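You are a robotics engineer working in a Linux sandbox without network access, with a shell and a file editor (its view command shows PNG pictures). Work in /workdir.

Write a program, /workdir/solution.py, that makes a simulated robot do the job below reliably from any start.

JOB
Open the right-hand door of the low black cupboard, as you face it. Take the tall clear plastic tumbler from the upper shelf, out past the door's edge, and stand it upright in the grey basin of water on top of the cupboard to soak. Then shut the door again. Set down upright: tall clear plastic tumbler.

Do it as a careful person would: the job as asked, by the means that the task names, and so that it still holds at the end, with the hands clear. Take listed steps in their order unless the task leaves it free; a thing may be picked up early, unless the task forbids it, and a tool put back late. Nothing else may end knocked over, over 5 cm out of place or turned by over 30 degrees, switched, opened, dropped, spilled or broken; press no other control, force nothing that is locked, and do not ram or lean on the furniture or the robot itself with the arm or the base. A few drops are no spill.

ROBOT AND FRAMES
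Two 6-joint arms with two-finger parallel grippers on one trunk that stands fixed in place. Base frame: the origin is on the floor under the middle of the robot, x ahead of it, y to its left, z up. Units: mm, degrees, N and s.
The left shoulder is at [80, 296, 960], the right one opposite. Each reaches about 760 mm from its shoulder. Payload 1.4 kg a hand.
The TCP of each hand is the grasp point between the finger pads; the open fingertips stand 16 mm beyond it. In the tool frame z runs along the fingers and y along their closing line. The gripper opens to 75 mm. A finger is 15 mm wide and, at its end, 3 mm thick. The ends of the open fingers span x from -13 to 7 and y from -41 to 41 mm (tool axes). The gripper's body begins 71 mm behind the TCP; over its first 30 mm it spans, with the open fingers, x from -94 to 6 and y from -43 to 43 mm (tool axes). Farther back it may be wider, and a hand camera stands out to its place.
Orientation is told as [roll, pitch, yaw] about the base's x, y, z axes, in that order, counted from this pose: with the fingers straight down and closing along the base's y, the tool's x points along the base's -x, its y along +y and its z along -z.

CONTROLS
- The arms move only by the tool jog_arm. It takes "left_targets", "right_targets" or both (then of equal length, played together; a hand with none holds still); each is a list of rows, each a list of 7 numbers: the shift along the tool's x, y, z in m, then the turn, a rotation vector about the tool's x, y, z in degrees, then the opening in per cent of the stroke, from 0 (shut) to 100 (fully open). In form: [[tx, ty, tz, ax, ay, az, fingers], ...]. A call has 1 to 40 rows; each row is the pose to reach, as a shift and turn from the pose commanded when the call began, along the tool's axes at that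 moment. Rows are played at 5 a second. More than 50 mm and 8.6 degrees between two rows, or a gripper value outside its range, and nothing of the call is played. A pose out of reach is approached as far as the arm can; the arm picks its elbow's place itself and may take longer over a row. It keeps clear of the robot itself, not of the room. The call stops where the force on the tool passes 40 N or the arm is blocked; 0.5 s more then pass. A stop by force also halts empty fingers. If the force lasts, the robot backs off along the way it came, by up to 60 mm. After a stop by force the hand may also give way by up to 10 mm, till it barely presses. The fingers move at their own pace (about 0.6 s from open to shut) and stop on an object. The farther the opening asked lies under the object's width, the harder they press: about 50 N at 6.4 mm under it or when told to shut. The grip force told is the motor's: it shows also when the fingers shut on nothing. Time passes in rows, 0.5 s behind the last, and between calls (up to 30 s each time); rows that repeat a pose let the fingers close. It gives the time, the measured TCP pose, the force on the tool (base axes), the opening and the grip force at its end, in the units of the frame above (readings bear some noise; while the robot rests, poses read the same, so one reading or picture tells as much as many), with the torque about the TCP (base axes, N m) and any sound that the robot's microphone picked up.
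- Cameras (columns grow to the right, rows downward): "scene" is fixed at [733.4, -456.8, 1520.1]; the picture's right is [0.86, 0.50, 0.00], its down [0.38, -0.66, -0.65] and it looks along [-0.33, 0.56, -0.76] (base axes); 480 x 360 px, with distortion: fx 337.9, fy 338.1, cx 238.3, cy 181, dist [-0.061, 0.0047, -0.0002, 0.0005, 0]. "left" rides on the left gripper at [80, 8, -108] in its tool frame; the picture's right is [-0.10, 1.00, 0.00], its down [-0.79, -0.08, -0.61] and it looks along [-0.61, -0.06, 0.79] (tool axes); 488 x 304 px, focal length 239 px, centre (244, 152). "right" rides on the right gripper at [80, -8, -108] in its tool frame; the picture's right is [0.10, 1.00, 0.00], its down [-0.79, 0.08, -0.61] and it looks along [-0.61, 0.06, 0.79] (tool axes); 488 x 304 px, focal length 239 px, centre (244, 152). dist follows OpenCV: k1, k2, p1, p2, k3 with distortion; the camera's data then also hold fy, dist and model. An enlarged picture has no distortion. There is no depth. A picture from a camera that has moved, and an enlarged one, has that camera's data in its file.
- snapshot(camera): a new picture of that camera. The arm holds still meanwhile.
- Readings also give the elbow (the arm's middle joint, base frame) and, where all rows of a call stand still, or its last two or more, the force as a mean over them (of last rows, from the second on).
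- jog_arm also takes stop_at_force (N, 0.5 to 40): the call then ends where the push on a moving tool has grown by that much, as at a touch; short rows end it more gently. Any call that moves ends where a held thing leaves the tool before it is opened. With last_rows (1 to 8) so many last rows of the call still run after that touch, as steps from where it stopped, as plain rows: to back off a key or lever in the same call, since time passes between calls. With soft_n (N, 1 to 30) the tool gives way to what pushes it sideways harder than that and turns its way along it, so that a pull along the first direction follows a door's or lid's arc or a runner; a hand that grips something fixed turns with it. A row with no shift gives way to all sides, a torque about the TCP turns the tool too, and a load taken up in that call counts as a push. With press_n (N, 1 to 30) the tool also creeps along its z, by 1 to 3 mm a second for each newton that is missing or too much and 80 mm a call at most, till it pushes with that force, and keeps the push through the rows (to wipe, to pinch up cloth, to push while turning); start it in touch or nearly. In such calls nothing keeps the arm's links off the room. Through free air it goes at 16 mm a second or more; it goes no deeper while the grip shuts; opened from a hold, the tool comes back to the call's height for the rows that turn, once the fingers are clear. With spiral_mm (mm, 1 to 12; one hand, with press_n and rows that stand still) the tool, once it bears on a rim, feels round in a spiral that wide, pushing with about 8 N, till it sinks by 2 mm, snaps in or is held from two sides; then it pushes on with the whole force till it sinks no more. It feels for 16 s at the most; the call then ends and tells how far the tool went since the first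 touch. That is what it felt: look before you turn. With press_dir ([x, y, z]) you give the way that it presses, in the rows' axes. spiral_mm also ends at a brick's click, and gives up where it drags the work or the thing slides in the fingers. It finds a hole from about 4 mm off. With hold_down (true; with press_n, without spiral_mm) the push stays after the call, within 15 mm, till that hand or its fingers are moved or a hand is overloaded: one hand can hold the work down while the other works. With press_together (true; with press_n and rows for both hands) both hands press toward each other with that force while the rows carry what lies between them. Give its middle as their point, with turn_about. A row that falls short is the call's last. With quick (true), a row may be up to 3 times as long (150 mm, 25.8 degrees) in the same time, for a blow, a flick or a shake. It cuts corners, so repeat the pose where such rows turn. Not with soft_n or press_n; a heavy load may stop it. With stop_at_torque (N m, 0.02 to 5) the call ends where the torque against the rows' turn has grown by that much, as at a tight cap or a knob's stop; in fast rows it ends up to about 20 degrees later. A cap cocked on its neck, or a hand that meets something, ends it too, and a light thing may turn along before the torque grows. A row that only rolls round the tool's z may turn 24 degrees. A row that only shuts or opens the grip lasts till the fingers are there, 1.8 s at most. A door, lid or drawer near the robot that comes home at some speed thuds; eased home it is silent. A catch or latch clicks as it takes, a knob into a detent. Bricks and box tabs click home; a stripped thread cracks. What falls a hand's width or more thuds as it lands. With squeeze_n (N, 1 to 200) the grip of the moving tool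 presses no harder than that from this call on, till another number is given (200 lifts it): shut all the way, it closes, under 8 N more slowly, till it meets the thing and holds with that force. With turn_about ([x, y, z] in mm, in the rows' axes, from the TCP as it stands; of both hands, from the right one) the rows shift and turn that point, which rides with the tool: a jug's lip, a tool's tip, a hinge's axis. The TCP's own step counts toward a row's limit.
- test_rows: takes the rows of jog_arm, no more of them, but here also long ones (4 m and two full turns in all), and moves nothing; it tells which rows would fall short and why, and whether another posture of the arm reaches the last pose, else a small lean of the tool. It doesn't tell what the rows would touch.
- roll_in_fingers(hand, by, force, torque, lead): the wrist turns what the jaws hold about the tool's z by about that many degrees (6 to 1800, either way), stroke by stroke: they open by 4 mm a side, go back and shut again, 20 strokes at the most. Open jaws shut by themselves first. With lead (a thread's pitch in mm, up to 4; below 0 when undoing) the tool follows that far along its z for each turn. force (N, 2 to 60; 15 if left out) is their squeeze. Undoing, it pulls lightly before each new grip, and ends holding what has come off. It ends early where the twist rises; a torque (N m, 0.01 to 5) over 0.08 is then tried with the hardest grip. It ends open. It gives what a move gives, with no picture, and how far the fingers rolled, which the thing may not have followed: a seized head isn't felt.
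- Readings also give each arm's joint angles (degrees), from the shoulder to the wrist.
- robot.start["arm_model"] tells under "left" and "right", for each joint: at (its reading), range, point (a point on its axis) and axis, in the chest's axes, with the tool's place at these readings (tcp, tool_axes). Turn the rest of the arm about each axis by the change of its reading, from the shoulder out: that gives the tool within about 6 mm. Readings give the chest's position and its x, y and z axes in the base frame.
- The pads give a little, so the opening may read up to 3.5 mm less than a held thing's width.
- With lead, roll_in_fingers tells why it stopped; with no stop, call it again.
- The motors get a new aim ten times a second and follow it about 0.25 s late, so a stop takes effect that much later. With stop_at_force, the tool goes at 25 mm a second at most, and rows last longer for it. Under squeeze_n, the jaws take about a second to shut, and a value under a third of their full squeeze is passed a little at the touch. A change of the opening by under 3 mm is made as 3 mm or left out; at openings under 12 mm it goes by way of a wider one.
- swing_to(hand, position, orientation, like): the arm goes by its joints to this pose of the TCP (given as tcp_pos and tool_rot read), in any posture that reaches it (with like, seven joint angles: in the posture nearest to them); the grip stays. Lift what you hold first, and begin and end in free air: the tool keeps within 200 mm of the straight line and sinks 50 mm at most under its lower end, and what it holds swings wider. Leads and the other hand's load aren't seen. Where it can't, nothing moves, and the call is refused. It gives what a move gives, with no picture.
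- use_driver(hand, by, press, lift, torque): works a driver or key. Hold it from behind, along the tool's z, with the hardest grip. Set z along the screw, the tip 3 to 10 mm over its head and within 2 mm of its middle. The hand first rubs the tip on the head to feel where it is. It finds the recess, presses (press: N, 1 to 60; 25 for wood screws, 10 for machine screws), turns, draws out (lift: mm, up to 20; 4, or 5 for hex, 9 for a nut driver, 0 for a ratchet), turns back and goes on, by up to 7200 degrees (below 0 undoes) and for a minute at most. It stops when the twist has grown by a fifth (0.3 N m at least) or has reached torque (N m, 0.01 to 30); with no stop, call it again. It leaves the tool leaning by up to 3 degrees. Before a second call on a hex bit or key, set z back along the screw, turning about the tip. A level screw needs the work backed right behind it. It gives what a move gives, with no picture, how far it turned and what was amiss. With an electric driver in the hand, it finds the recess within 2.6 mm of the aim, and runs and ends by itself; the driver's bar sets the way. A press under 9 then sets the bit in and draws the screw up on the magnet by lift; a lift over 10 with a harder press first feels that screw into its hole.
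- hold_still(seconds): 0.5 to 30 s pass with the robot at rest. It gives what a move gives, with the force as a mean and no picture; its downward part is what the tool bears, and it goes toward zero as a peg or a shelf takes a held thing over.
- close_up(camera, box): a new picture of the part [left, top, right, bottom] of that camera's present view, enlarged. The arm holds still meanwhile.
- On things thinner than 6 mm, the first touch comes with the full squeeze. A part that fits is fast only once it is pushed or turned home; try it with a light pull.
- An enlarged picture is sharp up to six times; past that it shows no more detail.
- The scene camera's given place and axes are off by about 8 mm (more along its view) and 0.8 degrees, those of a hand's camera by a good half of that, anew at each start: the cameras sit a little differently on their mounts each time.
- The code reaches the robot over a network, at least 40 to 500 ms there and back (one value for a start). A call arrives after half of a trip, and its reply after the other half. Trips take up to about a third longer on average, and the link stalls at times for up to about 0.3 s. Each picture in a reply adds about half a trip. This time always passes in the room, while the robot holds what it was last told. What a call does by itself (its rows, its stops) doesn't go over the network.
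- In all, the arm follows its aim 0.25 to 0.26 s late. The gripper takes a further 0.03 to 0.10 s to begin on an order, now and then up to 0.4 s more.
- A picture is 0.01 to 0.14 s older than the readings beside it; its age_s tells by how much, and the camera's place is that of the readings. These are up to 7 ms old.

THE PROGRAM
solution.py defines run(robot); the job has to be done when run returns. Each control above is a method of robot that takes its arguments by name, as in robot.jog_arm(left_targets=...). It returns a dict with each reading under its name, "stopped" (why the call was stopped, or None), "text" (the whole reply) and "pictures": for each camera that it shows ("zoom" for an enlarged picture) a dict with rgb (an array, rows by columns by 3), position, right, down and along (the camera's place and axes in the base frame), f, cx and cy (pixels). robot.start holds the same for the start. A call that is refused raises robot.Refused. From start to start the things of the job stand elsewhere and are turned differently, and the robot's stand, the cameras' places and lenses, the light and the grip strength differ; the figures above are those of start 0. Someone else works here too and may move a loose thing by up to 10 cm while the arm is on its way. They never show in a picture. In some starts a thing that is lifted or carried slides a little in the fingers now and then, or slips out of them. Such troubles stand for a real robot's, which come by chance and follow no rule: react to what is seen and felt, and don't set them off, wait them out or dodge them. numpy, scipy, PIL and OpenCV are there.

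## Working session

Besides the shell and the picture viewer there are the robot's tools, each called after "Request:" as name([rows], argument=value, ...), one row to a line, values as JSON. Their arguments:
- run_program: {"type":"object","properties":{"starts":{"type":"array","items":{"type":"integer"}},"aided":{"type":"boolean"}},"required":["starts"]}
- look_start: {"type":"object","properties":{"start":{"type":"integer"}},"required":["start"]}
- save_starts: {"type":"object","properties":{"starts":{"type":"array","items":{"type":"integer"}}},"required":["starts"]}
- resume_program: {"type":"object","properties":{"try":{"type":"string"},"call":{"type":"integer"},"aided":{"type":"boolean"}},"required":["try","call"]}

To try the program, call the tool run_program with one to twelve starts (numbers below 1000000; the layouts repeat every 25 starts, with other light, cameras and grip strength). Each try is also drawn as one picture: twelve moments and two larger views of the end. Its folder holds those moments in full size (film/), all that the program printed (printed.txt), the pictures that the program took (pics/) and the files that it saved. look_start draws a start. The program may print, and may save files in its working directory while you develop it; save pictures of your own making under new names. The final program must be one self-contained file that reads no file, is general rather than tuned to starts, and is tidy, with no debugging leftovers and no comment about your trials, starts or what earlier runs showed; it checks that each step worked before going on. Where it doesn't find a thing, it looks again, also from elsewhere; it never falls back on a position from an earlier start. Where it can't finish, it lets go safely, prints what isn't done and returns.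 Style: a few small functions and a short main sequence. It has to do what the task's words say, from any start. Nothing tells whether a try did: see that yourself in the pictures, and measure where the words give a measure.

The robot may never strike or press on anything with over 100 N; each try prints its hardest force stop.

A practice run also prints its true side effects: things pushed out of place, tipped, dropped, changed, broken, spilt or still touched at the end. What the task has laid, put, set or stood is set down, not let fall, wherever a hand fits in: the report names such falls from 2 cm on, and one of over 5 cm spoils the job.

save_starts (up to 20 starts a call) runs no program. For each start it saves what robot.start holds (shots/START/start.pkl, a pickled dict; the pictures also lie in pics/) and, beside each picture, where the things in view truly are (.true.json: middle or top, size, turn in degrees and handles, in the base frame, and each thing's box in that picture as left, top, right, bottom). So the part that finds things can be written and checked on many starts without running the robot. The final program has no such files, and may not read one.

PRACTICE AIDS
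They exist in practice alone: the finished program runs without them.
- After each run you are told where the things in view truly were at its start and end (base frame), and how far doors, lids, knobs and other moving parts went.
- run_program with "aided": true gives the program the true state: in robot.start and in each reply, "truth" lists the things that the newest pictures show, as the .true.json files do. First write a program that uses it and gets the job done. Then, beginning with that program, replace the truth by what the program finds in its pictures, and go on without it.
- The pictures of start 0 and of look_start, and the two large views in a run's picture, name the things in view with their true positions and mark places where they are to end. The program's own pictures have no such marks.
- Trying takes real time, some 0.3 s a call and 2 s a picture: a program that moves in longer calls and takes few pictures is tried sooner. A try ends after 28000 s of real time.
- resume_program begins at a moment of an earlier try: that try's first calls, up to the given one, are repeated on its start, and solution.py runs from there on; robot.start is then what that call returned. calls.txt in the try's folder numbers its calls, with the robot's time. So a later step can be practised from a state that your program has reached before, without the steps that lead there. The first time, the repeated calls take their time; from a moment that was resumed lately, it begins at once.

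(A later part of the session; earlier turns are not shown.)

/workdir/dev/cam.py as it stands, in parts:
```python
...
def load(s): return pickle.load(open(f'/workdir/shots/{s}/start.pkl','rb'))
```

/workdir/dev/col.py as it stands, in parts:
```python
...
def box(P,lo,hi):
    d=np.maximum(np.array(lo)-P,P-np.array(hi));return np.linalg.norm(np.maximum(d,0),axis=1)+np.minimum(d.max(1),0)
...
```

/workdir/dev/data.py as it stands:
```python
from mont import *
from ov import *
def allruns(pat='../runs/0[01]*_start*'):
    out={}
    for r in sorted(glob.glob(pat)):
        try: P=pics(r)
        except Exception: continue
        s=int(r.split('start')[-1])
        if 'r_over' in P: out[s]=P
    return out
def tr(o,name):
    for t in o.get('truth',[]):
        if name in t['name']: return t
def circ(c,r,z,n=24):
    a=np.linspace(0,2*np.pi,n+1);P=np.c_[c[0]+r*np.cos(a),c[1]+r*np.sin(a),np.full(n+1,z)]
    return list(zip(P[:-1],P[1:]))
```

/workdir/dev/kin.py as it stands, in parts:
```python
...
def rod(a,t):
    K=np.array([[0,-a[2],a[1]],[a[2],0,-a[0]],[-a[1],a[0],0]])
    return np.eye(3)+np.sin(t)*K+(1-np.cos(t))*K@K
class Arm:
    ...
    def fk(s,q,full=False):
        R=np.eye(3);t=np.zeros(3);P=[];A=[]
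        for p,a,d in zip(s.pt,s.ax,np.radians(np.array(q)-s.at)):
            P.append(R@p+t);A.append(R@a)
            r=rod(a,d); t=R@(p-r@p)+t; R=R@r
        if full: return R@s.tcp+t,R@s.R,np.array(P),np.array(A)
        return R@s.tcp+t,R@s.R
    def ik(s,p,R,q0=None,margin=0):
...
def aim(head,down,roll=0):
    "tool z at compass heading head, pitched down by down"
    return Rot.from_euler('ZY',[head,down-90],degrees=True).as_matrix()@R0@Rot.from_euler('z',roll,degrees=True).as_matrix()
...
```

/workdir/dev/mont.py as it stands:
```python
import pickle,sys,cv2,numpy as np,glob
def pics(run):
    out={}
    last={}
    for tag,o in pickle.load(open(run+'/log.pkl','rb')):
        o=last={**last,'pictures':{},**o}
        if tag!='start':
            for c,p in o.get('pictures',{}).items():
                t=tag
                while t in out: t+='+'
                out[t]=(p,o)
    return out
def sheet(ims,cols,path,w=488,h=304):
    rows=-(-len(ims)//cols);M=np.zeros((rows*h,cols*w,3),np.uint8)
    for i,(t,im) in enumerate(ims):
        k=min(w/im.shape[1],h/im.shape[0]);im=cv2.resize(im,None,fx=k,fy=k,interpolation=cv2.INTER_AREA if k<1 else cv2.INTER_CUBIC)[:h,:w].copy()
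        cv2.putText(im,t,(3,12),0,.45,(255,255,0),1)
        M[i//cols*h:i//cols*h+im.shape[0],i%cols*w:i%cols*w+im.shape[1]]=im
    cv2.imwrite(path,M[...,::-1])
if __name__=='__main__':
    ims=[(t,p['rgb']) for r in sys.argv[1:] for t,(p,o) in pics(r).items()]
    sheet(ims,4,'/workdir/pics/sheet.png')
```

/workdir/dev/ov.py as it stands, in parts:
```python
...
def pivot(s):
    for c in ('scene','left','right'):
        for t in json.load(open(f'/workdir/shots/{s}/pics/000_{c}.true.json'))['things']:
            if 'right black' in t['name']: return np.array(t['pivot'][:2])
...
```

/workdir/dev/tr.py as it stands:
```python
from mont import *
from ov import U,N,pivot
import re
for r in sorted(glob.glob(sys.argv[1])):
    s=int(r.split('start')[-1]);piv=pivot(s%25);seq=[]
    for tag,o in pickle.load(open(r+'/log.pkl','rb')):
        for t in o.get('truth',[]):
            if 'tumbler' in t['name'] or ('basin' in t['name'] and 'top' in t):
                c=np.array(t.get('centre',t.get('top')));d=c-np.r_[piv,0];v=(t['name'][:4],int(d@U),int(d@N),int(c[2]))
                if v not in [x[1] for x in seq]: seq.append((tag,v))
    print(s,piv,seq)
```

View /workdir/pics/sheet.png

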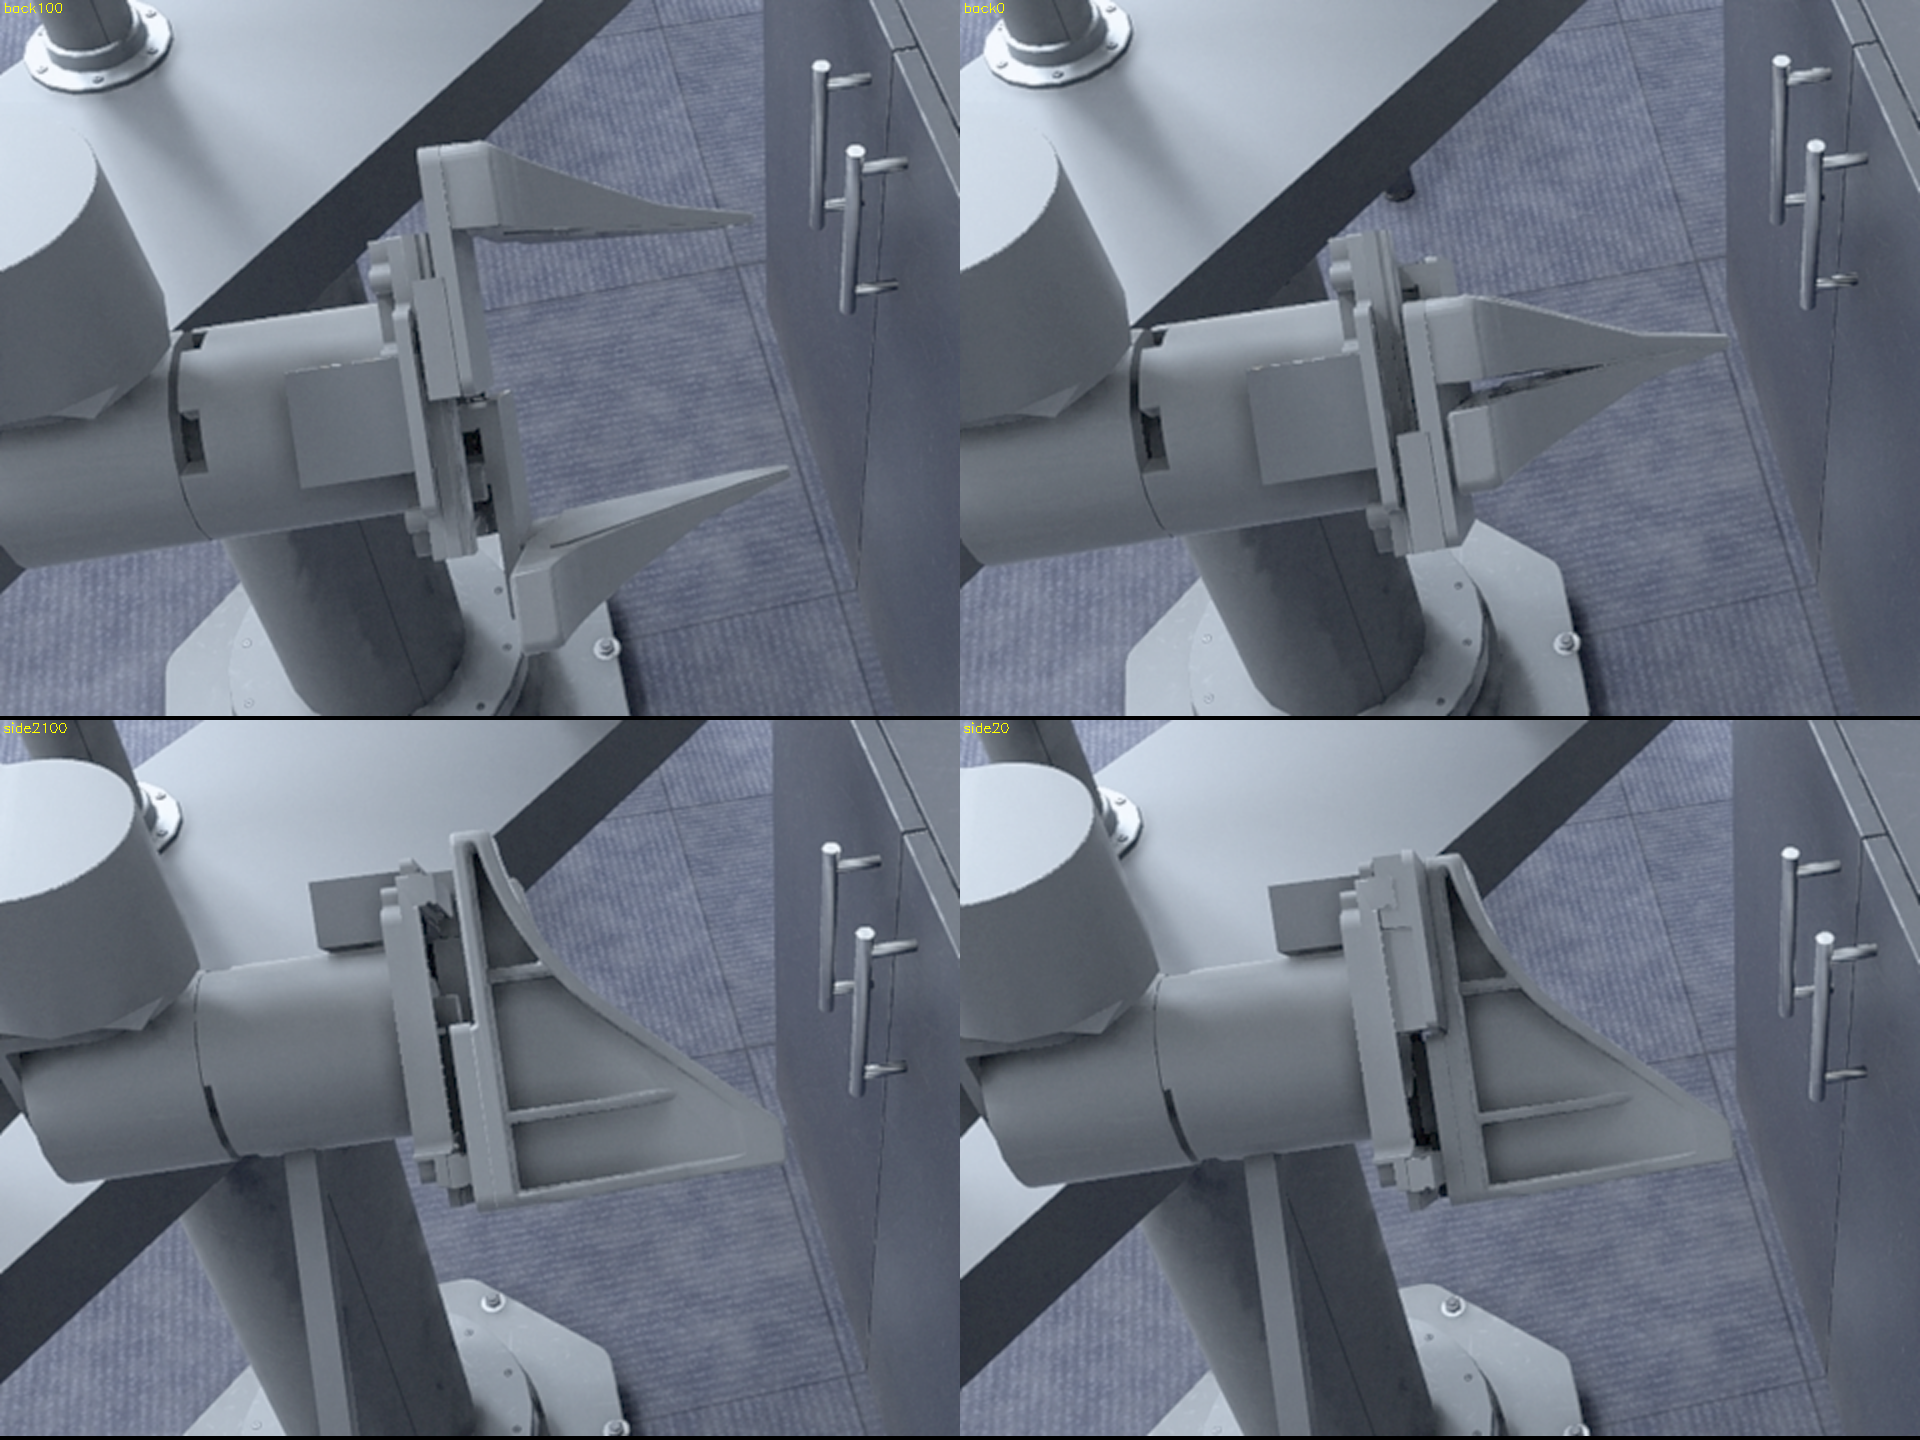

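```bash
cd /workdir/dev; python tr.py '../runs/0[01]*_start*' 2>/dev/null | grep -v "^13 .*\[\]" | cut -c1-190 | sort -n -u -k1,1 -s | head -40; python - <<'E'
from kin import *
st=pickle.load(open('../shots/0/start.pkl','rb'))
np.set_printoptions(precision=2,suppress=True,linewidth=200)
for k,v in st['arm_model']['left'].items(): print(k,np.array(v) if not isinstance(v,str) else v)
for s in range(0,40,4):
    st=pickle.load(open(f'../shots/{s}/start.pkl','rb'));print(st['chest position'],st['arm_model']['left']['point'][0])
E
```

```text
at [10.75  6.01  0.   92.52 81.46 89.61 10.7 ]
range [[-148.  173.]
 [ -88.  118.]
 [   0.    0.]
 [   2.  175.]
 [ -88.   88.]
 [   2.  178.]
 [-118.  118.]]
point [[ 60.  300.  -40.9]
 [ 79.6 296.2   0. ]
 [ 79.6 296.2   0. ]
 [106.8 291.1 262.5]
 [353.6 244.2 285.5]
 [392.4 236.9 211.5]
 [353.6 244.  176.2]]
axis [[ 0.    0.   -1.  ]
 [ 0.19  0.98  0.  ]
 [ 0.    0.    0.  ]
 [ 0.19  0.98  0.  ]
 [ 0.19  0.98  0.  ]
 [ 0.98 -0.19  0.  ]
 [ 0.    0.01  1.  ]]
slides [False False False False False False False]
tcp [309.4 243.2  45.3]
tool_axes [[-1.    0.    0.  ]
 [ 0.    1.   -0.01]
 [-0.   -0.01 -1.  ]]
[0.0, 0.1, 960.2] [60.0, 300.0, -40.9]
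[-0.1, 0.0, 959.9] [60.0, 300.0, -40.9]
[0.0, 0.1, 960.2] [60.0, 300.0, -40.9]
[-0.1, -0.1, 959.8] [60.0, 300.0, -40.9]
[-0.1, 0.1, 960.0] [60.0, 300.0, -40.9]
[0.1, 0.0, 960.0] [60.0, 300.0, -40.9]
[-0.1, 0.2, 960.0] [60.0, 300.0, -40.9]
[-0.1, -0.1, 959.9] [60.0, 300.0, -40.9]
[0.0, -0.1, 959.9] [60.0, 300.0, -40.9]
[0.1, -0.1, 960.0] [60.0, 300.0, -40.9]
```

```bash
cd /workdir/dev; python - <<'E'
from data import *
D=allruns()
for s in sorted(D):
    piv=pivot(s);seq=[]
    for tag,(p,o) in D[s].items():
        t=tr(o,'tumbler')
        if t:
            d=np.array(t['centre'])-np.r_[piv,0];v=(int(d@U),int(d@N))
            if v not in seq and tag[:4]=='l_in' and tag!='l_inb': seq.append(v)
    cups=set()
    for tag,(p,o) in D[s].items():
        if tag in('l_in0','l_in1'):
          for t in o['truth']:
            if 'cup' in t['name'] and 'cupb' not in t['name'] and t['centre'][2]>449:
                d=np.array(t['centre'])-np.r_[piv,0];cups.add((int(d@U),int(d@N),int(t['size'][0])))
    b=[tr(o,'basin') for p,o in D[s].values() if tr(o,'basin')][0]['top']
    print(s,piv,seq,sorted(cups),'basin',b[:2],int(np.hypot(b[0]-60,b[1]-300)))
E
```

```text
0 [633.  41.] [(276, -62)] [(267, -158, 90)] basin [731.0, 311.0] 671
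1 [669.  77.] [(248, -62)] [(239, -157, 90)] basin [646.0, 352.0] 588
2 [633.  42.] [(300, -62)] [(290, -157, 90)] basin [654.0, 239.0] 597
3 [704. -29.] [(275, -62)] [(265, -157, 90)] basin [669.0, 221.0] 614
4 [704.  41.] [(228, -60)] [(319, -188, 90)] basin [736.0, 360.0] 678
5 [633.  41.] [(255, -63)] [(246, -158, 90)] basin [707.0, 294.0] 647
6 [704. -29.] [(286, -62)] [(277, -157, 90)] basin [787.0, 246.0] 729
7 [633.  42.] [(359, -62)] [(173, -326, 90), (350, -157, 90)] basin [628.0, 238.0] 571
8 [598.  77.] [(355, -111)] [(63, -326, 90), (239, -157, 90), (619, -319, 90)] basin [584.0, 351.0] 526
9 [704. -29.] [(277, -52)] [(243, -157, 90)] basin [780.0, 234.0] 723
10 [633.  41.] [(357, -63)] [(173, -327, 90), (349, -158, 90)] basin [697.0, 235.0] 640
11 [633. 112.] [(267, -63)] [(258, -158, 90)] basin [675.0, 417.0] 626
12 [669.   6.] [(262, -62)] [(253, -157, 90)] basin [705.0, 230.0] 648
13 [704. -29.] [(307, -62)] [(121, -326, 90), (299, -157, 90)] basin [696.0, 272.0] 636
14 [669.  77.] [(365, -62)] [(181, -326, 90), (357, -157, 90)] basin [727.0, 346.0] 668
15 [669.   6.] [(179, -104)] [(114, -326, 90), (290, -157, 90)] basin [737.0, 229.0] 680
16 [633. 112.] [(120, -84)] [(248, -158, 90)] basin [610.0, 298.0] 550Traceback (most recent call last):
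  File "<stdin>", line 16, in <module>
KeyError: 'top'
```

```bash
cd /workdir/dev; python - <<'E'
from data import *
D=allruns()
for s in sorted(D)[17:]:
    piv=pivot(s);seq=[]
    for tag,(p,o) in D[s].items():
        t=tr(o,'tumbler')
        if t:
            d=np.array(t['centre'])-np.r_[piv,0];v=(int(d@U),int(d@N))
            if v not in seq and tag[:4]=='l_in' and tag!='l_inb': seq.append(v)
    cups=set()
    for tag,(p,o) in D[s].items():
        if tag in('l_in0','l_in1'):
          for t in o['truth']:
            if 'cup' in t['name'] and 'cupb' not in t['name'] and t['centre'][2]>449:
                d=np.array(t['centre'])-np.r_[piv,0];cups.add((int(d@U),int(d@N),int(t['size'][0])))
    b=[t for p,o in D[s].values() for t in o['truth'] if 'basin' in t['name'] and 'top' in t][0]['top']
    print(s,piv,seq,sorted(cups),'basin',b[:2],int(np.hypot(b[0]-60,b[1]-300)))
print([t for p,o in D[17].values() for t in o['truth'] if 'basin' in t['name']][:3])
print(D[14]['l_in0'][1]['truth'])
E
```

```text
17 [704.  42.] [(278, -62)] [(269, -157, 90)] basin [776.0, 337.0] 716
18 [669.  77.] [(262, -62)] [(253, -157, 90)] basin [614.0, 298.0] 554
19 [633.  42.] [(363, -94)] [(239, -157, 90)] basin [698.0, 352.0] 640
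20 [775. -29.] [(252, -62)] [(243, -157, 90)] basin [744.0, 249.0] 685
21 [598.  77.] [(280, -62)] [(94, -326, 90), (270, -157, 90)] basin [612.0, 307.0] 552
22 [704. -29.] [(264, -55)] [(249, -157, 90)] basin [723.0, 164.0] 676
23 [633.  41.] [(282, -63)] [(272, -158, 90)] basin [680.0, 370.0] 623
24 [669.  77.] [(118, -75)] [(248, -157, 90)] basin [646.0, 318.0] 586
[{'name': 'water basin', 'centre': [776.0, 337.0, 829.0], 'size': [168.0, 168.0, 57.0], 'yaw': 91.0, 'tilt': 0, 'foot_top_z': [800.0, 857.0]}, {'name': 'water basin', 'centre': [776.0, 337.0, 829.0], 'size': [168.0, 168.0, 57.0], 'yaw': 91.0, 'tilt': 0, 'foot_top_z': [800.0, 857.0]}, {'name': 'water basin', 'top': [776.0, 337.0, 804.0], 'size': [96.0, 96.0], 'yaw': 91.0}]
[{'name': 'right black cupboard door', 'centre': [519.0, -55.0, 441.0], 'handles': [[441.0, -194.0, 670.0]], 'moves': 'turns', 'axis': [0.0, 0.0, 1.0], 'pivot': [669.0, 77.0, 440.0], 'now': 88.8, 'shut_open': [0.0, 108.0]}, {'name': 'tall tumbler', 'centre': [455.0, 380.0, 519.0], 'size': [58.0, 57.0, 140.0], 'yaw': -45.0, 'tilt': 0, 'foot_top_z': [449.0, 589.0]}, {'name': 'water basin', 'top': [727.0, 346.0, 804.0], 'size': [96.0, 96.0], 'yaw': -31.0}, {'name': 'paper cup', 'centre': [528.0, 441.0, 505.0], 'size': [90.0, 88.0, 112.0], 'yaw': -68.0, 'tilt': 0, 'foot_top_z': [449.0, 561.0]}, {'name': 'water basin', 'centre': [727.0, 346.0, 829.0], 'size': [168.0, 168.0, 57.0], 'yaw': -31.0, 'tilt': 0, 'foot_top_z': [800.0, 857.0]}, {'name': 'left black cupboard door', 'centre': [252.0, 506.0, 441.0], 'handles': [[327.0, 365.0, 670.0]], 'moves': 'turns', 'axis': [0.0, 0.0, -1.0], 'pivot': [105.0, 640.0, 440.0], 'now': 0.0, 'shut_open': [0.0, 108.0]}]
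```

```bash
cd /workdir/dev; cat > col2.py <<'E'
from kin import *
from col import box,U,N
st=pickle.load(open('/workdir/shots/0/start.pkl','rb'));L=Arm(st,'left')
def finger(w):
    pts=[]
    for z,x0,t in ((16,-8,3),(-8,-22,7),(-20,-32,11),(-35,-48,16),(-50,-68,21),(-60,-90,24),(-77,-92,24)):
        for x in np.linspace(x0,7,6):
            for s in (-1,1): pts.append((x,s*(w/2+t),z))
    P=np.array(pts).reshape(7,-1,3)
    return np.concatenate([P[i]+(P[i+1]-P[i])*f for i in range(6) for f in (0,.33,.66)]+[P[-1]])
def spheres(A,q,w):
    p,R,P,ax=A.fk(q,True)
    S=[];nm=[]
    def add(n,c,r): S.append([*c,r]);nm.append(n)
    for t in np.linspace(.3,1,6): add('upper',P[1]+(P[2]-P[1])*t,30)
    add('elbow',P[2],45)
    d=P[3]-P[2];d/=np.linalg.norm(d)
    f=rod(ax[2],np.radians(13.8))@d
    e2=P[3]-f*245
    add('elbow2',e2,42)
    for t in np.linspace(0,1,12): add('fore',e2+(P[3]-e2)*t,30)
    add('w5',P[3],42); add('w6',P[4],38)
    T=lambda x,y,z:p+R@[x,y,z]
    for z in(-110,-140,-170): add('grip',T(-44,0,z),33)
    for x in(-84,-44,-4):
        for y in(-33,33): add('plate',T(x,y,-88),10)
    add('cam',T(88,8,-120),18);add('rod',T(40,0,-130),8)
    for v in finger(w): add('fing',T(*v),0)
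    return np.array(S),nm
def clear(A,q,piv,w=62,th=90,cups=()):
    S,nm=spheres(A,q,w);P=S[:,:3];r=S[:,3];d=P-np.r_[piv,0]
    C=np.stack([d@U,d@N,d[:,2]],1)
    a=np.radians(th);Dr=np.stack([C[:,0]*np.cos(a)+C[:,1]*np.sin(a),-C[:,0]*np.sin(a)+C[:,1]*np.cos(a),C[:,2]],1)
    O={'plat':box(P,[-80,-430,820],[162,430,875]),'top':box(C,[0,-420,780],[800,-18,800]),'ld':box(C,[399,-18,80],[800,0,800]),
       'lh':box(C,[438,0,585],[452,45,755]),'side':box(C,[0,-420,0],[18,-18,800]),'shelf':box(C,[0,-420,431],[800,-25,449]),
       'door':box(Dr,[0,-18,80],[397,0,797])}
    for c in cups: O['cup']=np.hypot(np.maximum(np.hypot(C[:,0]-c[0],C[:,1]-c[1])-45,0),np.maximum(C[:,2]-561,0))
    res=[]
    fing=np.array(nm)=='fing'
    for m in (fing,~fing):
        res.append(min(((v-r)[m].min(),k,np.array(nm)[m][(v-r)[m].argmin()]) for k,v in O.items()))
    return res
if __name__=='__main__':
    for piv,u,n in [((633,42),359,-62),((669,77),365,-62),((598,77),355,-111),((633,42),363,-94),((704,-29),365,-62)]:
        t=np.r_[piv,553]+u*U+n*N;print('piv',piv,u,n,t.round(),'bearing',np.degrees(np.arctan2(t[1]-300,t[0]-60)).round())
        for dn in (0,5,10,15,20,30):
            o=''
            for hd in (45,55,65,75,85,95,105):
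                best=None
                for q0 in ([10,70,120,-40,90,0],[30,70,120,0,150,-80],[30,70,120,0,30,80]):
                    q,e=L.ik(t,aim(hd,dn),q0,margin=2)
                    if e<1: break
                a,b=clear(L,q,piv)
                o+='%-24s'%('-' if e>1 else '%d|%d %s/%s'%(a[0],*b))
            print('%2d'%dn,o)
E
python col2.py
```

```text
piv (633, 42) 359 -62 [423. 340. 553.] bearing 6.0
 0 -                       -                       -                       -                       -                       -                       -                       
 5 -                       -                       6|34 ld/plate           -                       -                       -                       -                       
10 -                       -6|14 ld/plate          3|27 ld/plate           11|40 ld/plate          -                       -                       -                       
15 -                       -6|9 ld/plate           0|21 ld/plate           9|33 ld/plate           -                       -                       -                       
20 -                       -6|6 ld/plate           -1|17 ld/plate          5|28 ld/plate           -                       -                       -                       
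30 -8|-3 ld/plate          -6|4 ld/plate           -1|10 ld/plate          2|18 ld/plate           4|10 top/w5             -                       -                       
piv (669, 77) 365 -62 [455. 379. 553.] bearing 11.0
 0 -                       -                       -                       -                       -                       -                       -                       
 5 -                       -                       0|29 ld/plate           7|41 ld/plate           -                       -                       -                       
10 -                       -                       -2|22 ld/plate          6|34 ld/plate           -                       -                       -                       
15 -                       -8|3 ld/plate           -5|16 ld/plate          3|28 ld/plate           10|38 top/fore          -                       -                       
20 -                       -8|0 ld/plate           -5|11 ld/plate          0|22 ld/plate           8|33 ld/plate           -                       -                       
30 -8|-9 ld/plate          -8|-1 ld/plate          -5|4 ld/plate           -1|12 ld/plate          0|15 top/w5             3|-1 top/w5             -                       
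piv (598, 77) 355 -111 [425. 407. 553.] bearing 16.0
 0 -                       -                       -                       -                       -                       -                       -                       
 5 -                       -                       -                       29|20 shelf/cam         -                       -                       -                       
10 -                       -                       18|25 top/fore          29|21 top/fore          38|-8 top/fore          -                       -                       
15 -                       -                       18|22 top/fore          29|16 top/fore          38|-10 top/fore         -                       -                       
20 -                       10|16 ld/plate          18|18 top/fore          29|9 top/fore           38|-13 top/fore         -                       -                       
30 22|3 lh/w5              14|10 top/fore          18|8 top/fore           29|-3 top/fore          38|-24 top/fore         44|-39 top/fore         -                       
piv (633, 42) 363 -94 [443. 365. 553.] bearing 10.0
 0 -                       -                       -                       -                       -                       -                       -                       
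 5 -                       -                       4|22 ld/plate           14|34 shelf/cam         -                       -                       -                       
10 -                       -                       4|19 ld/plate           14|33 top/fore          -                       -                       -                       
15 -                       -4|6 ld/plate           4|17 ld/plate           14|28 top/fore          -                       -                       -                       
20 -                       -5|5 ld/plate           4|17 ld/plate           14|22 top/fore          21|-1 top/fore          -                       -                       
30 5|-6 ld/plate           -2|6 ld/plate           4|17 ld/plate           14|7 top/fore           21|-12 top/fore         26|-34 top/fore         -                       
piv (704, -29) 365 -62 [490. 273. 553.] bearing -4.0
 0 -                       -                       -                       -                       -                       -                       -                       
 5 -                       -8|17 ld/plate          0|29 ld/plate           -                       -                       -                       -                       
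10 -8|0 ld/plate           -8|10 ld/plate          -2|22 ld/plate          -                       -                       -                       -                       
15 -8|-8 ld/plate          -8|3 ld/plate           -5|16 ld/plate          -                       -                       -                       -                       
20 -8|-9 ld/plate          -8|0 ld/plate           -5|11 ld/plate          0|22 ld/plate           -                       -                       -                       
30 -8|-9 ld/plate          -8|-1 ld/plate          -5|4 ld/plate           -1|12 ld/plate          -                       -                       -                       
```

```bash
cd /workdir; for s in 9 8; do sed -e 's/ stop None \[\]//' runs/007_start$s/notes.txt | cut -c1-200 | grep -v "^open\|^close"; done
```

```text
park t 1.0 left cmd [ 330.  250. 1120.] err [ 0.5 -1.7  1.3] [-0.7 -0.6  0.1] F [-3.7, 0.2, -3.1] w 75.2 0.0 q [15.0, -10.3, 0.0, 83.2, 76.9, 102.6, 22.0]
over t 3.0 right cmd [330. -70. 920.] err [ 1.   1.1 -0.2] [-0.2  0.3 -0.1] F [4.4, 4.2, 0.8] w 75.2 0.1 q [33.7, -3.2, 0.0, 128.8, 16.2, 69.3, -24.0]
pre0 t 5.4 right cmd [367.  67. 740.] err [-2.1 -2.4  0.9] [-0.5  0.2  0.3] F [-2.2, -2.5, 2.9] w 75.2 0.2 q [45.6, 44.8, 0.0, 124.1, -41.8, 73.9, -12.0]
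pre1 t 7.2 right cmd [390. 134. 680.] err [ 1.8 -2.2  3.7] [-0.2 -0.1  0.3] F [-1.3, -3.4, 4.7] w 75.2 0.1 q [50.7, 69.9, 0.0, 108.4, -68.0, 83.7, -2.5]
at t 9.5 right cmd [428. 193. 680.] err [2.7 1.2 7.1] [ 0.5 -0.8  0. ] F [-3.1, -5.4, 5.3] w 75.2 0.1 q [51.9, 76.0, 0.0, 86.9, -53.7, 85.0, -2.1]
grip t 14.3 right cmd [428. 193. 680.] err [-0.5  3.1  4.9] [ 1.2  0.9 -0.3] F [-2.2, -1.4, 2.5] w 12.0 23.4 q [52.1, 76.2, 0.0, 86.6, -53.3, 85.0, -0.3]
via t 25.5 left cmd [ 340.  150. 1000.] err [ 1.2  0.4 -0.5] [ 0.1  0.1 -0.4] F [4.2, -1.4, 3.0] w 75.2 0.0 q [29.8, 3.3, 0.0, 96.2, 64.9, 102.5, 37.7]
look t 27.2 left cmd [428.  49. 630.] err [-1.7  0.4  1.1] [-0.2  0.8 -0.1] F [-0.9, 4.0, 2.4] w 75.2 0.0 q [44.1, 67.3, 0.0, 90.4, 13.2, 130.3, 75.5]
a t 29.1 left cmd [444. 123. 568.] err [ 2.  -4.9  3.7] [-0.8 -0.2 -0.4] F [-1.2, -0.5, 2.3] w 75.2 0.1 q [41.5, 80.8, 0.0, 93.5, -11.6, 148.1, 70.7]
b t 30.7 left cmd [490. 160. 553.] err [ 1.6 -3.9  2.5] [-0.8 -0.  -0.2] F [-2.7, 1.2, 6.1] w 75.2 0.1 q [35.6, 90.6, 0.0, 87.7, -34.7, 154.2, 51.3]
c t 32.5 left cmd [518. 182. 553.] err [ 0.2 -1.5  4.8] [ 0.  -0.1  0.3] F [-2.6, 0.9, 4.0] w 75.2 0.1 q [30.9, 91.8, 0.0, 85.5, -40.7, 152.1, 43.2]
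at t 34.2 left cmd [545. 204. 553.] err [ 0.5 -1.   4.1] [0.  0.  0.3] F [-4.6, 0.0, 7.5] w 75.2 0.1 q [26.3, 93.7, 0.0, 81.5, -44.0, 148.8, 36.8]
grip t 37.2 left cmd [545. 204. 553.] err [ 2.4 -1.7  4.3] [ 0.1 -0.3  0. ] F [-1.3, -0.8, 2.0] w 55.6 16.3 q [26.3, 93.9, 0.0, 81.2, -44.7, 148.7, 36.2]
lift t 38.4 left cmd [545. 204. 573.] err [-7.4  3.2 -8.8] [0.7 0.9 0. ] F [2.4, 0.3, -5.9] w 55.6 17.1 q [26.3, 91.3, 0.0, 85.7, -45.1, 148.7, 36.2]
up t 43.4 left cmd [ 428.  110. 1010.] err [-2.9 -0.9 -8.7] [ 0.9  1.3 -0.2] F [3.5, -2.9, -1.3] w 55.6 16.5 q [39.4, -6.4, 0.0, 130.3, -7.6, 124.4, 14.6]
lb0 t 46.4 left cmd [ 581.  252. 1010.] err [-1.8  2.2  1.8] [ 0.2  0.2 -0.4] F [0.0, -0.7, 0.5] w 55.6 16.3 q [8.9, 33.0, 0.0, 60.2, 50.4, 107.9, 22.3]
lb1 t 48.2 left cmd [670. 244. 990.] err [-13.9   2.3  -8.7] [-0.6  2.2  0. ] F [2.4, -0.5, 1.6] w 55.6 17.3 q [8.9, 60.7, 0.0, 19.2, 61.1, 109.2, 21.8]
hover t 50.6 left cmd [760. 236. 983.] err [-17.5   0.8  -8.8] [0.  2.3 0.2] F [-3.2, -0.4, -0.4] w 55.6 16.3 q [5.3, 52.1, 0.0, 55.2, 5.0, 90.2, 0.3]
in t 53.0 left cmd [780. 234. 933.] err [-17.1   0.9  -4.5] [0.  2.1 0.2] F [-12.5, 0.8, -0.7] w 55.6 16.5 q [5.3, 60.3, 0.0, 50.5, 1.2, 90.2, 0.3]
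down t 55.0 left cmd [780. 234. 926.] err [-14.    0.5   3.9] [-0.2  0.9  0.3] F [-3.1, 0.3, 0.7] w 55.2 16.7 q [5.3, 60.6, 0.0, 50.6, -0.4, 90.2, 0.4]
down t 55.9 left cmd [780. 234. 919.] err [-13.3   0.    5.3] [-0.2  0.8  0.3] F [-7.0, 0.0, 1.2] w 55.2 17.2 q [5.4, 61.1, 0.0, 51.1, -1.4, 90.2, 0.4]
down t 56.9 left cmd [780. 234. 912.] err [-13.8   0.3   5.6] [-0.2  0.7  0.2] F [5.1, -0.8, 1.4] w 55.2 17.2 q [5.3, 61.3, 0.0, 52.3, -3.0, 90.2, 0.4]
down t 57.9 left cmd [780. 234. 905.] err [-12.9   0.3   7.9] [-0.2  0.4  0.2] F [0.7, -0.5, 1.9] w 55.2 17.3 q [5.3, 61.7, 0.0, 52.9, -4.2, 90.2, 0.4]
down t 58.9 left cmd [780. 234. 898.] err [-12.5   0.4   9.8] [-0.3  0.1  0.3] F [-8.5, 0.5, 2.8] w 55.2 17.1 q [5.3, 62.0, 0.0, 53.8, -5.7, 90.2, 0.4]
down t 59.8 left cmd [780. 234. 891.] err [-10.4   0.6  17.1] [-0.4 -1.   0.2] F [4.7, -0.8, 3.1] w 55.2 17.6 q [5.3, 62.3, 0.0, 53.9, -7.2, 90.2, 0.4]
rel t 61.4 left cmd [780. 234. 891.] err [-10.4  -0.7  15.1] [-0.3 -0.8 -0.1] F [-0.2, -0.6, 1.3] w 75.2 0.0 q [5.3, 62.5, 0.0, 54.0, -7.3, 89.9, 0.2]
back t 64.2 left cmd [ 581.  252. 1008.] err [-11.4  -1.1  -4.9] [-0.   1.1 -0.1] F [-5.1, 0.5, -3.6] w 75.2 0.1 q [5.4, 23.3, 0.0, 79.5, 33.2, 90.0, 0.2]
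park t 65.9 left cmd [ 330.  250. 1120.] err [1.3 0.4 4.3] [-0.3 -1.  -0.5] F [0.1, 0.9, 0.9] w 75.2 0.0 q [14.7, -10.2, 0.0, 82.5, 77.1, 102.5, 20.9]
 []
 []
 []
 ['heard: click']
 []
away t 79.8 right cmd [385. 126. 680.] err [-3.4 -0.9 -8.1] [-0.6  0.9 -0.1] F [1.2, 2.9, -6.0] w 44.8 0.0 q [51.3, 71.1, 0.0, 110.0, -70.1, 84.5, -1.7]
park t 1.0 left cmd [ 330.  250. 1120.] err [ 0.2  0.6 -0.9] [-0.1  0.2 -0.3] F [-0.4, 0.3, 0.5] w 74.9 0.1 q [14.6, -10.0, 0.0, 83.2, 77.3, 102.5, 21.1]
over t 2.6 right cmd [330. -70. 920.] err [ 1.5  1.  -0.7] [-0.2 -0.1 -0. ] F [3.6, 2.1, 1.3] w 74.9 0.0 q [33.7, -3.3, 0.0, 129.0, 15.9, 69.4, -24.1]
pre0 t 4.4 right cmd [292. 158. 740.] err [-0.8 -1.3  1.6] [-0.2 -0.   0.2] F [0.2, -1.7, 2.8] w 74.9 0.0 q [59.0, 48.5, 0.0, 114.5, -36.2, 74.1, -11.6]
pre1 t 5.8 right cmd [299. 233. 680.] err [ 0.8 -0.5  3. ] [-0.4 -0.2  0.2] F [-1.4, -3.4, 5.5] w 74.9 0.1 q [64.4, 72.7, 0.0, 97.1, -59.5, 84.3, -2.5]
at t 7.7 right cmd [322. 299. 680.] err [3.8 1.3 6.4] [ 0.3 -0.6  0.3] F [-3.4, -7.5, 5.7] w 74.9 0.1 q [64.9, 81.3, 0.0, 71.8, -43.6, 84.8, -2.3]
grip t 11.7 right cmd [322. 299. 680.] err [-3.2  4.7  6.3] [-0.1 -2.1  2.2] F [-3.5, -4.9, 4.7] w 13.2 27.0 q [65.6, 81.5, 0.0, 71.7, -43.6, 84.2, -4.2]
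via t 22.1 left cmd [ 340.  150. 1000.] err [ 1.9 -0.1  0.1] [ 0.  -0.1  0.1] F [2.4, -1.4, 0.9] w 74.9 0.1 q [29.9, 3.4, 0.0, 96.1, 64.9, 102.7, 38.2]
look t 23.6 left cmd [322. 155. 630.] err [ 2.2 -2.   1.2] [-0.4 -0.3  0.3] F [0.4, 0.5, 0.9] w 74.9 0.0 q [43.8, 55.9, 0.0, 132.2, -18.1, 131.0, 75.5]
a t 25.4 left cmd [345. 305. 568.] err [ 4.5 -3.4  2.9] [-0.8 -0.2 -0.4] F [0.9, -1.8, 3.2] w 74.9 0.2 q [23.5, 81.2, 0.0, 130.7, -55.9, 146.3, 62.5]
b t 26.8 left cmd [382. 352. 553.] err [ 4.4 -0.6  3. ] [-0.3 -0.3 -0.2] F [0.0, -3.7, 4.1] w 74.9 0.0 q [14.0, 94.9, 0.0, 120.6, -84.1, 148.7, 37.4]
c t 28.3 left cmd [403. 379. 553.] err [ 2.8 -0.9  2.9] [-0.2 -0.2 -0.1] F [0.5, -1.6, 1.5] w 74.9 0.1 q [7.1, 95.4, 0.0, 117.5, -87.7, 143.6, 29.9]
at t 29.7 left cmd [425. 407. 553.] err [ 1.4 -0.2  2.6] [-0.  -0.2  0.4] F [-1.8, -1.2, 0.9] w 74.9 0.1 q [1.1, 95.3, 0.0, 113.6, -87.6, 139.0, 24.9]
grip t 32.1 left cmd [425. 407. 553.] err [1.4 0.  1.7] [0.  0.2 0.1] F [-0.1, -0.8, 0.8] w 55.7 16.1 q [0.9, 95.4, 0.0, 113.5, -87.5, 138.7, 24.4]
lift t 33.2 left cmd [425. 407. 573.] err [-5.1 -0.8 -5.4] [0.1 1.3 0. ] F [-1.5, 0.1, -3.7] w 55.7 17.0 q [1.0, 92.2, 0.0, 117.8, -87.5, 138.7, 24.5]
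up t 37.6 left cmd [ 333.  289. 1010.] err [-1.2 -0.5 -6.9] [ 0.3  0.8 -0.1] F [0.0, 0.2, -4.0] w 55.4 16.9 q [25.2, -42.8, 0.0, 149.9, 12.2, 134.1, 20.7]
lb0 t 39.8 left cmd [ 385.  332. 1010.] err [-2.4 -0.7 -2. ] [ 0.3  0.2 -0.3] F [-4.1, 0.7, -3.9] w 55.4 17.0 q [1.5, -12.0, 0.0, 114.4, 42.2, 110.0, 25.2]
lb1 t 41.2 left cmd [475. 340. 990.] err [-5.3 -3.8 -4.6] [-0.5  0.9 -0.2] F [-7.0, 0.1, -3.7] w 55.4 16.3 q [1.0, 4.2, 0.0, 106.5, 29.7, 111.1, 23.6]
hover t 43.3 left cmd [564. 349. 983.] err [-2.9 -0.4 -1.2] [-0.3  0.6  0.3] F [-3.3, -1.3, 0.7] w 55.4 17.1 q [-5.5, 10.5, 0.0, 119.7, -19.6, 90.2, 0.4]
in t 45.1 left cmd [584. 351. 933.] err [-4.2 -0.7 -3.6] [-0.3  0.9  0.2] F [-3.2, -1.1, 1.9] w 55.4 16.7 q [-5.5, 20.3, 0.0, 120.3, -29.7, 90.1, 0.3]
down t 46.2 left cmd [584. 351. 926.] err [-1.  -1.4 -0.1] [-0.3  0.3  0.1] F [-0.5, 0.3, 1.9] w 55.4 16.3 q [-5.4, 21.4, 0.0, 120.3, -31.5, 90.1, 0.3]
down t 47.0 left cmd [584. 351. 919.] err [-0.1 -0.9  1.3] [-0.2  0.1  0.1] F [0.3, 0.0, 3.1] w 55.4 17.3 q [-5.4, 22.4, 0.0, 120.7, -33.0, 90.1, 0.3]
down t 47.9 left cmd [584. 351. 912.] err [ 0.4 -0.3  3.6] [-0.2 -0.2  0.2] F [0.0, -0.8, 2.0] w 55.4 17.3 q [-5.5, 23.3, 0.0, 121.1, -34.7, 90.1, 0.3]
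down t 48.7 left cmd [584. 351. 905.] err [ 2.7 -0.3  9.7] [-0.1 -1.3  0.1] F [-1.1, 0.3, 3.9] w 55.4 17.2 q [-5.5, 24.0, 0.0, 121.5, -36.8, 90.1, 0.3]
down t 49.6 left cmd [584. 351. 898.] err [ 5.5 -0.3 16.6] [ 0.  -2.6  0.2] F [0.6, 0.4, 2.7] w 55.4 16.5 q [-5.5, 24.8, 0.0, 121.8, -39.2, 90.1, 0.3]
down t 50.4 left cmd [584. 351. 891.] err [ 8.4  0.6 23.3] [ 0.1 -3.8  0.2] F [-0.1, -0.5, 4.3] w 55.4 17.0 q [-5.5, 25.6, 0.0, 121.9, -41.3, 90.1, 0.3]
rel t 51.8 left cmd [584. 351. 891.] err [ 4.8 -0.2 17. ] [ 0.  -2.7  0.2] F [-1.9, -0.6, 3.0] w 74.4 0.1 q [-5.5, 25.8, 0.0, 122.3, -40.7, 90.1, 0.3]
back t 54.3 left cmd [ 385.  332. 1008.] err [-1.6  0.6 -6.3] [0.1 0.6 0.2] F [-2.6, -1.8, -4.3] w 74.4 0.1 q [-5.6, -18.6, 0.0, 123.7, 30.4, 90.1, 0.0]
park t 55.8 left cmd [ 330.  250. 1120.] err [-1.1  0.1 -2. ] [-0.3  0.1 -0.1] F [-3.6, 2.9, -6.0] w 74.4 0.0 q [14.8, -10.5, 0.0, 84.0, 76.9, 102.6, 21.5]
 []
 []
 []
 []
 ['heard: click']
away t 69.1 right cmd [295. 224. 680.] err [ 1.7 -2.6 -8. ] [-1.1 -3.7  2.5] F [1.3, 4.4, -6.1] w 44.9 0.1 q [64.1, 74.3, 0.0, 99.1, -63.5, 83.3, -6.6]
```

```bash
cd /workdir/dev; python - <<'E'
from data import *
D=allruns()
ims=[]
def crop(s,tag,x,y,w=120,h=160):
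    im=D[s][tag][0]['rgb'][y:y+h,x:x+w];ims.append((f'{s}{tag}',cv2.resize(im,None,fx=4,fy=4,interpolation=cv2.INTER_CUBIC)))
crop(9,'l_in1',200,0);crop(16,'l_in1',80,30);crop(13,'l_in1',230,10);crop(1,'l_in0',230,20)
crop(2,'r_over',240,0);crop(16,'r_over',260,10);crop(12,'r_pre0',200,10);crop(8,'r_pre0',210,10)
crop(9,'l_back',190,0);crop(7,'l_over',170,20);crop(8,'l_back',190,0);crop(13,'l_over',170,20)
sheet(ims,4,'/workdir/pics/sheet.png',480,640)
E
```

```text
(no output)
```

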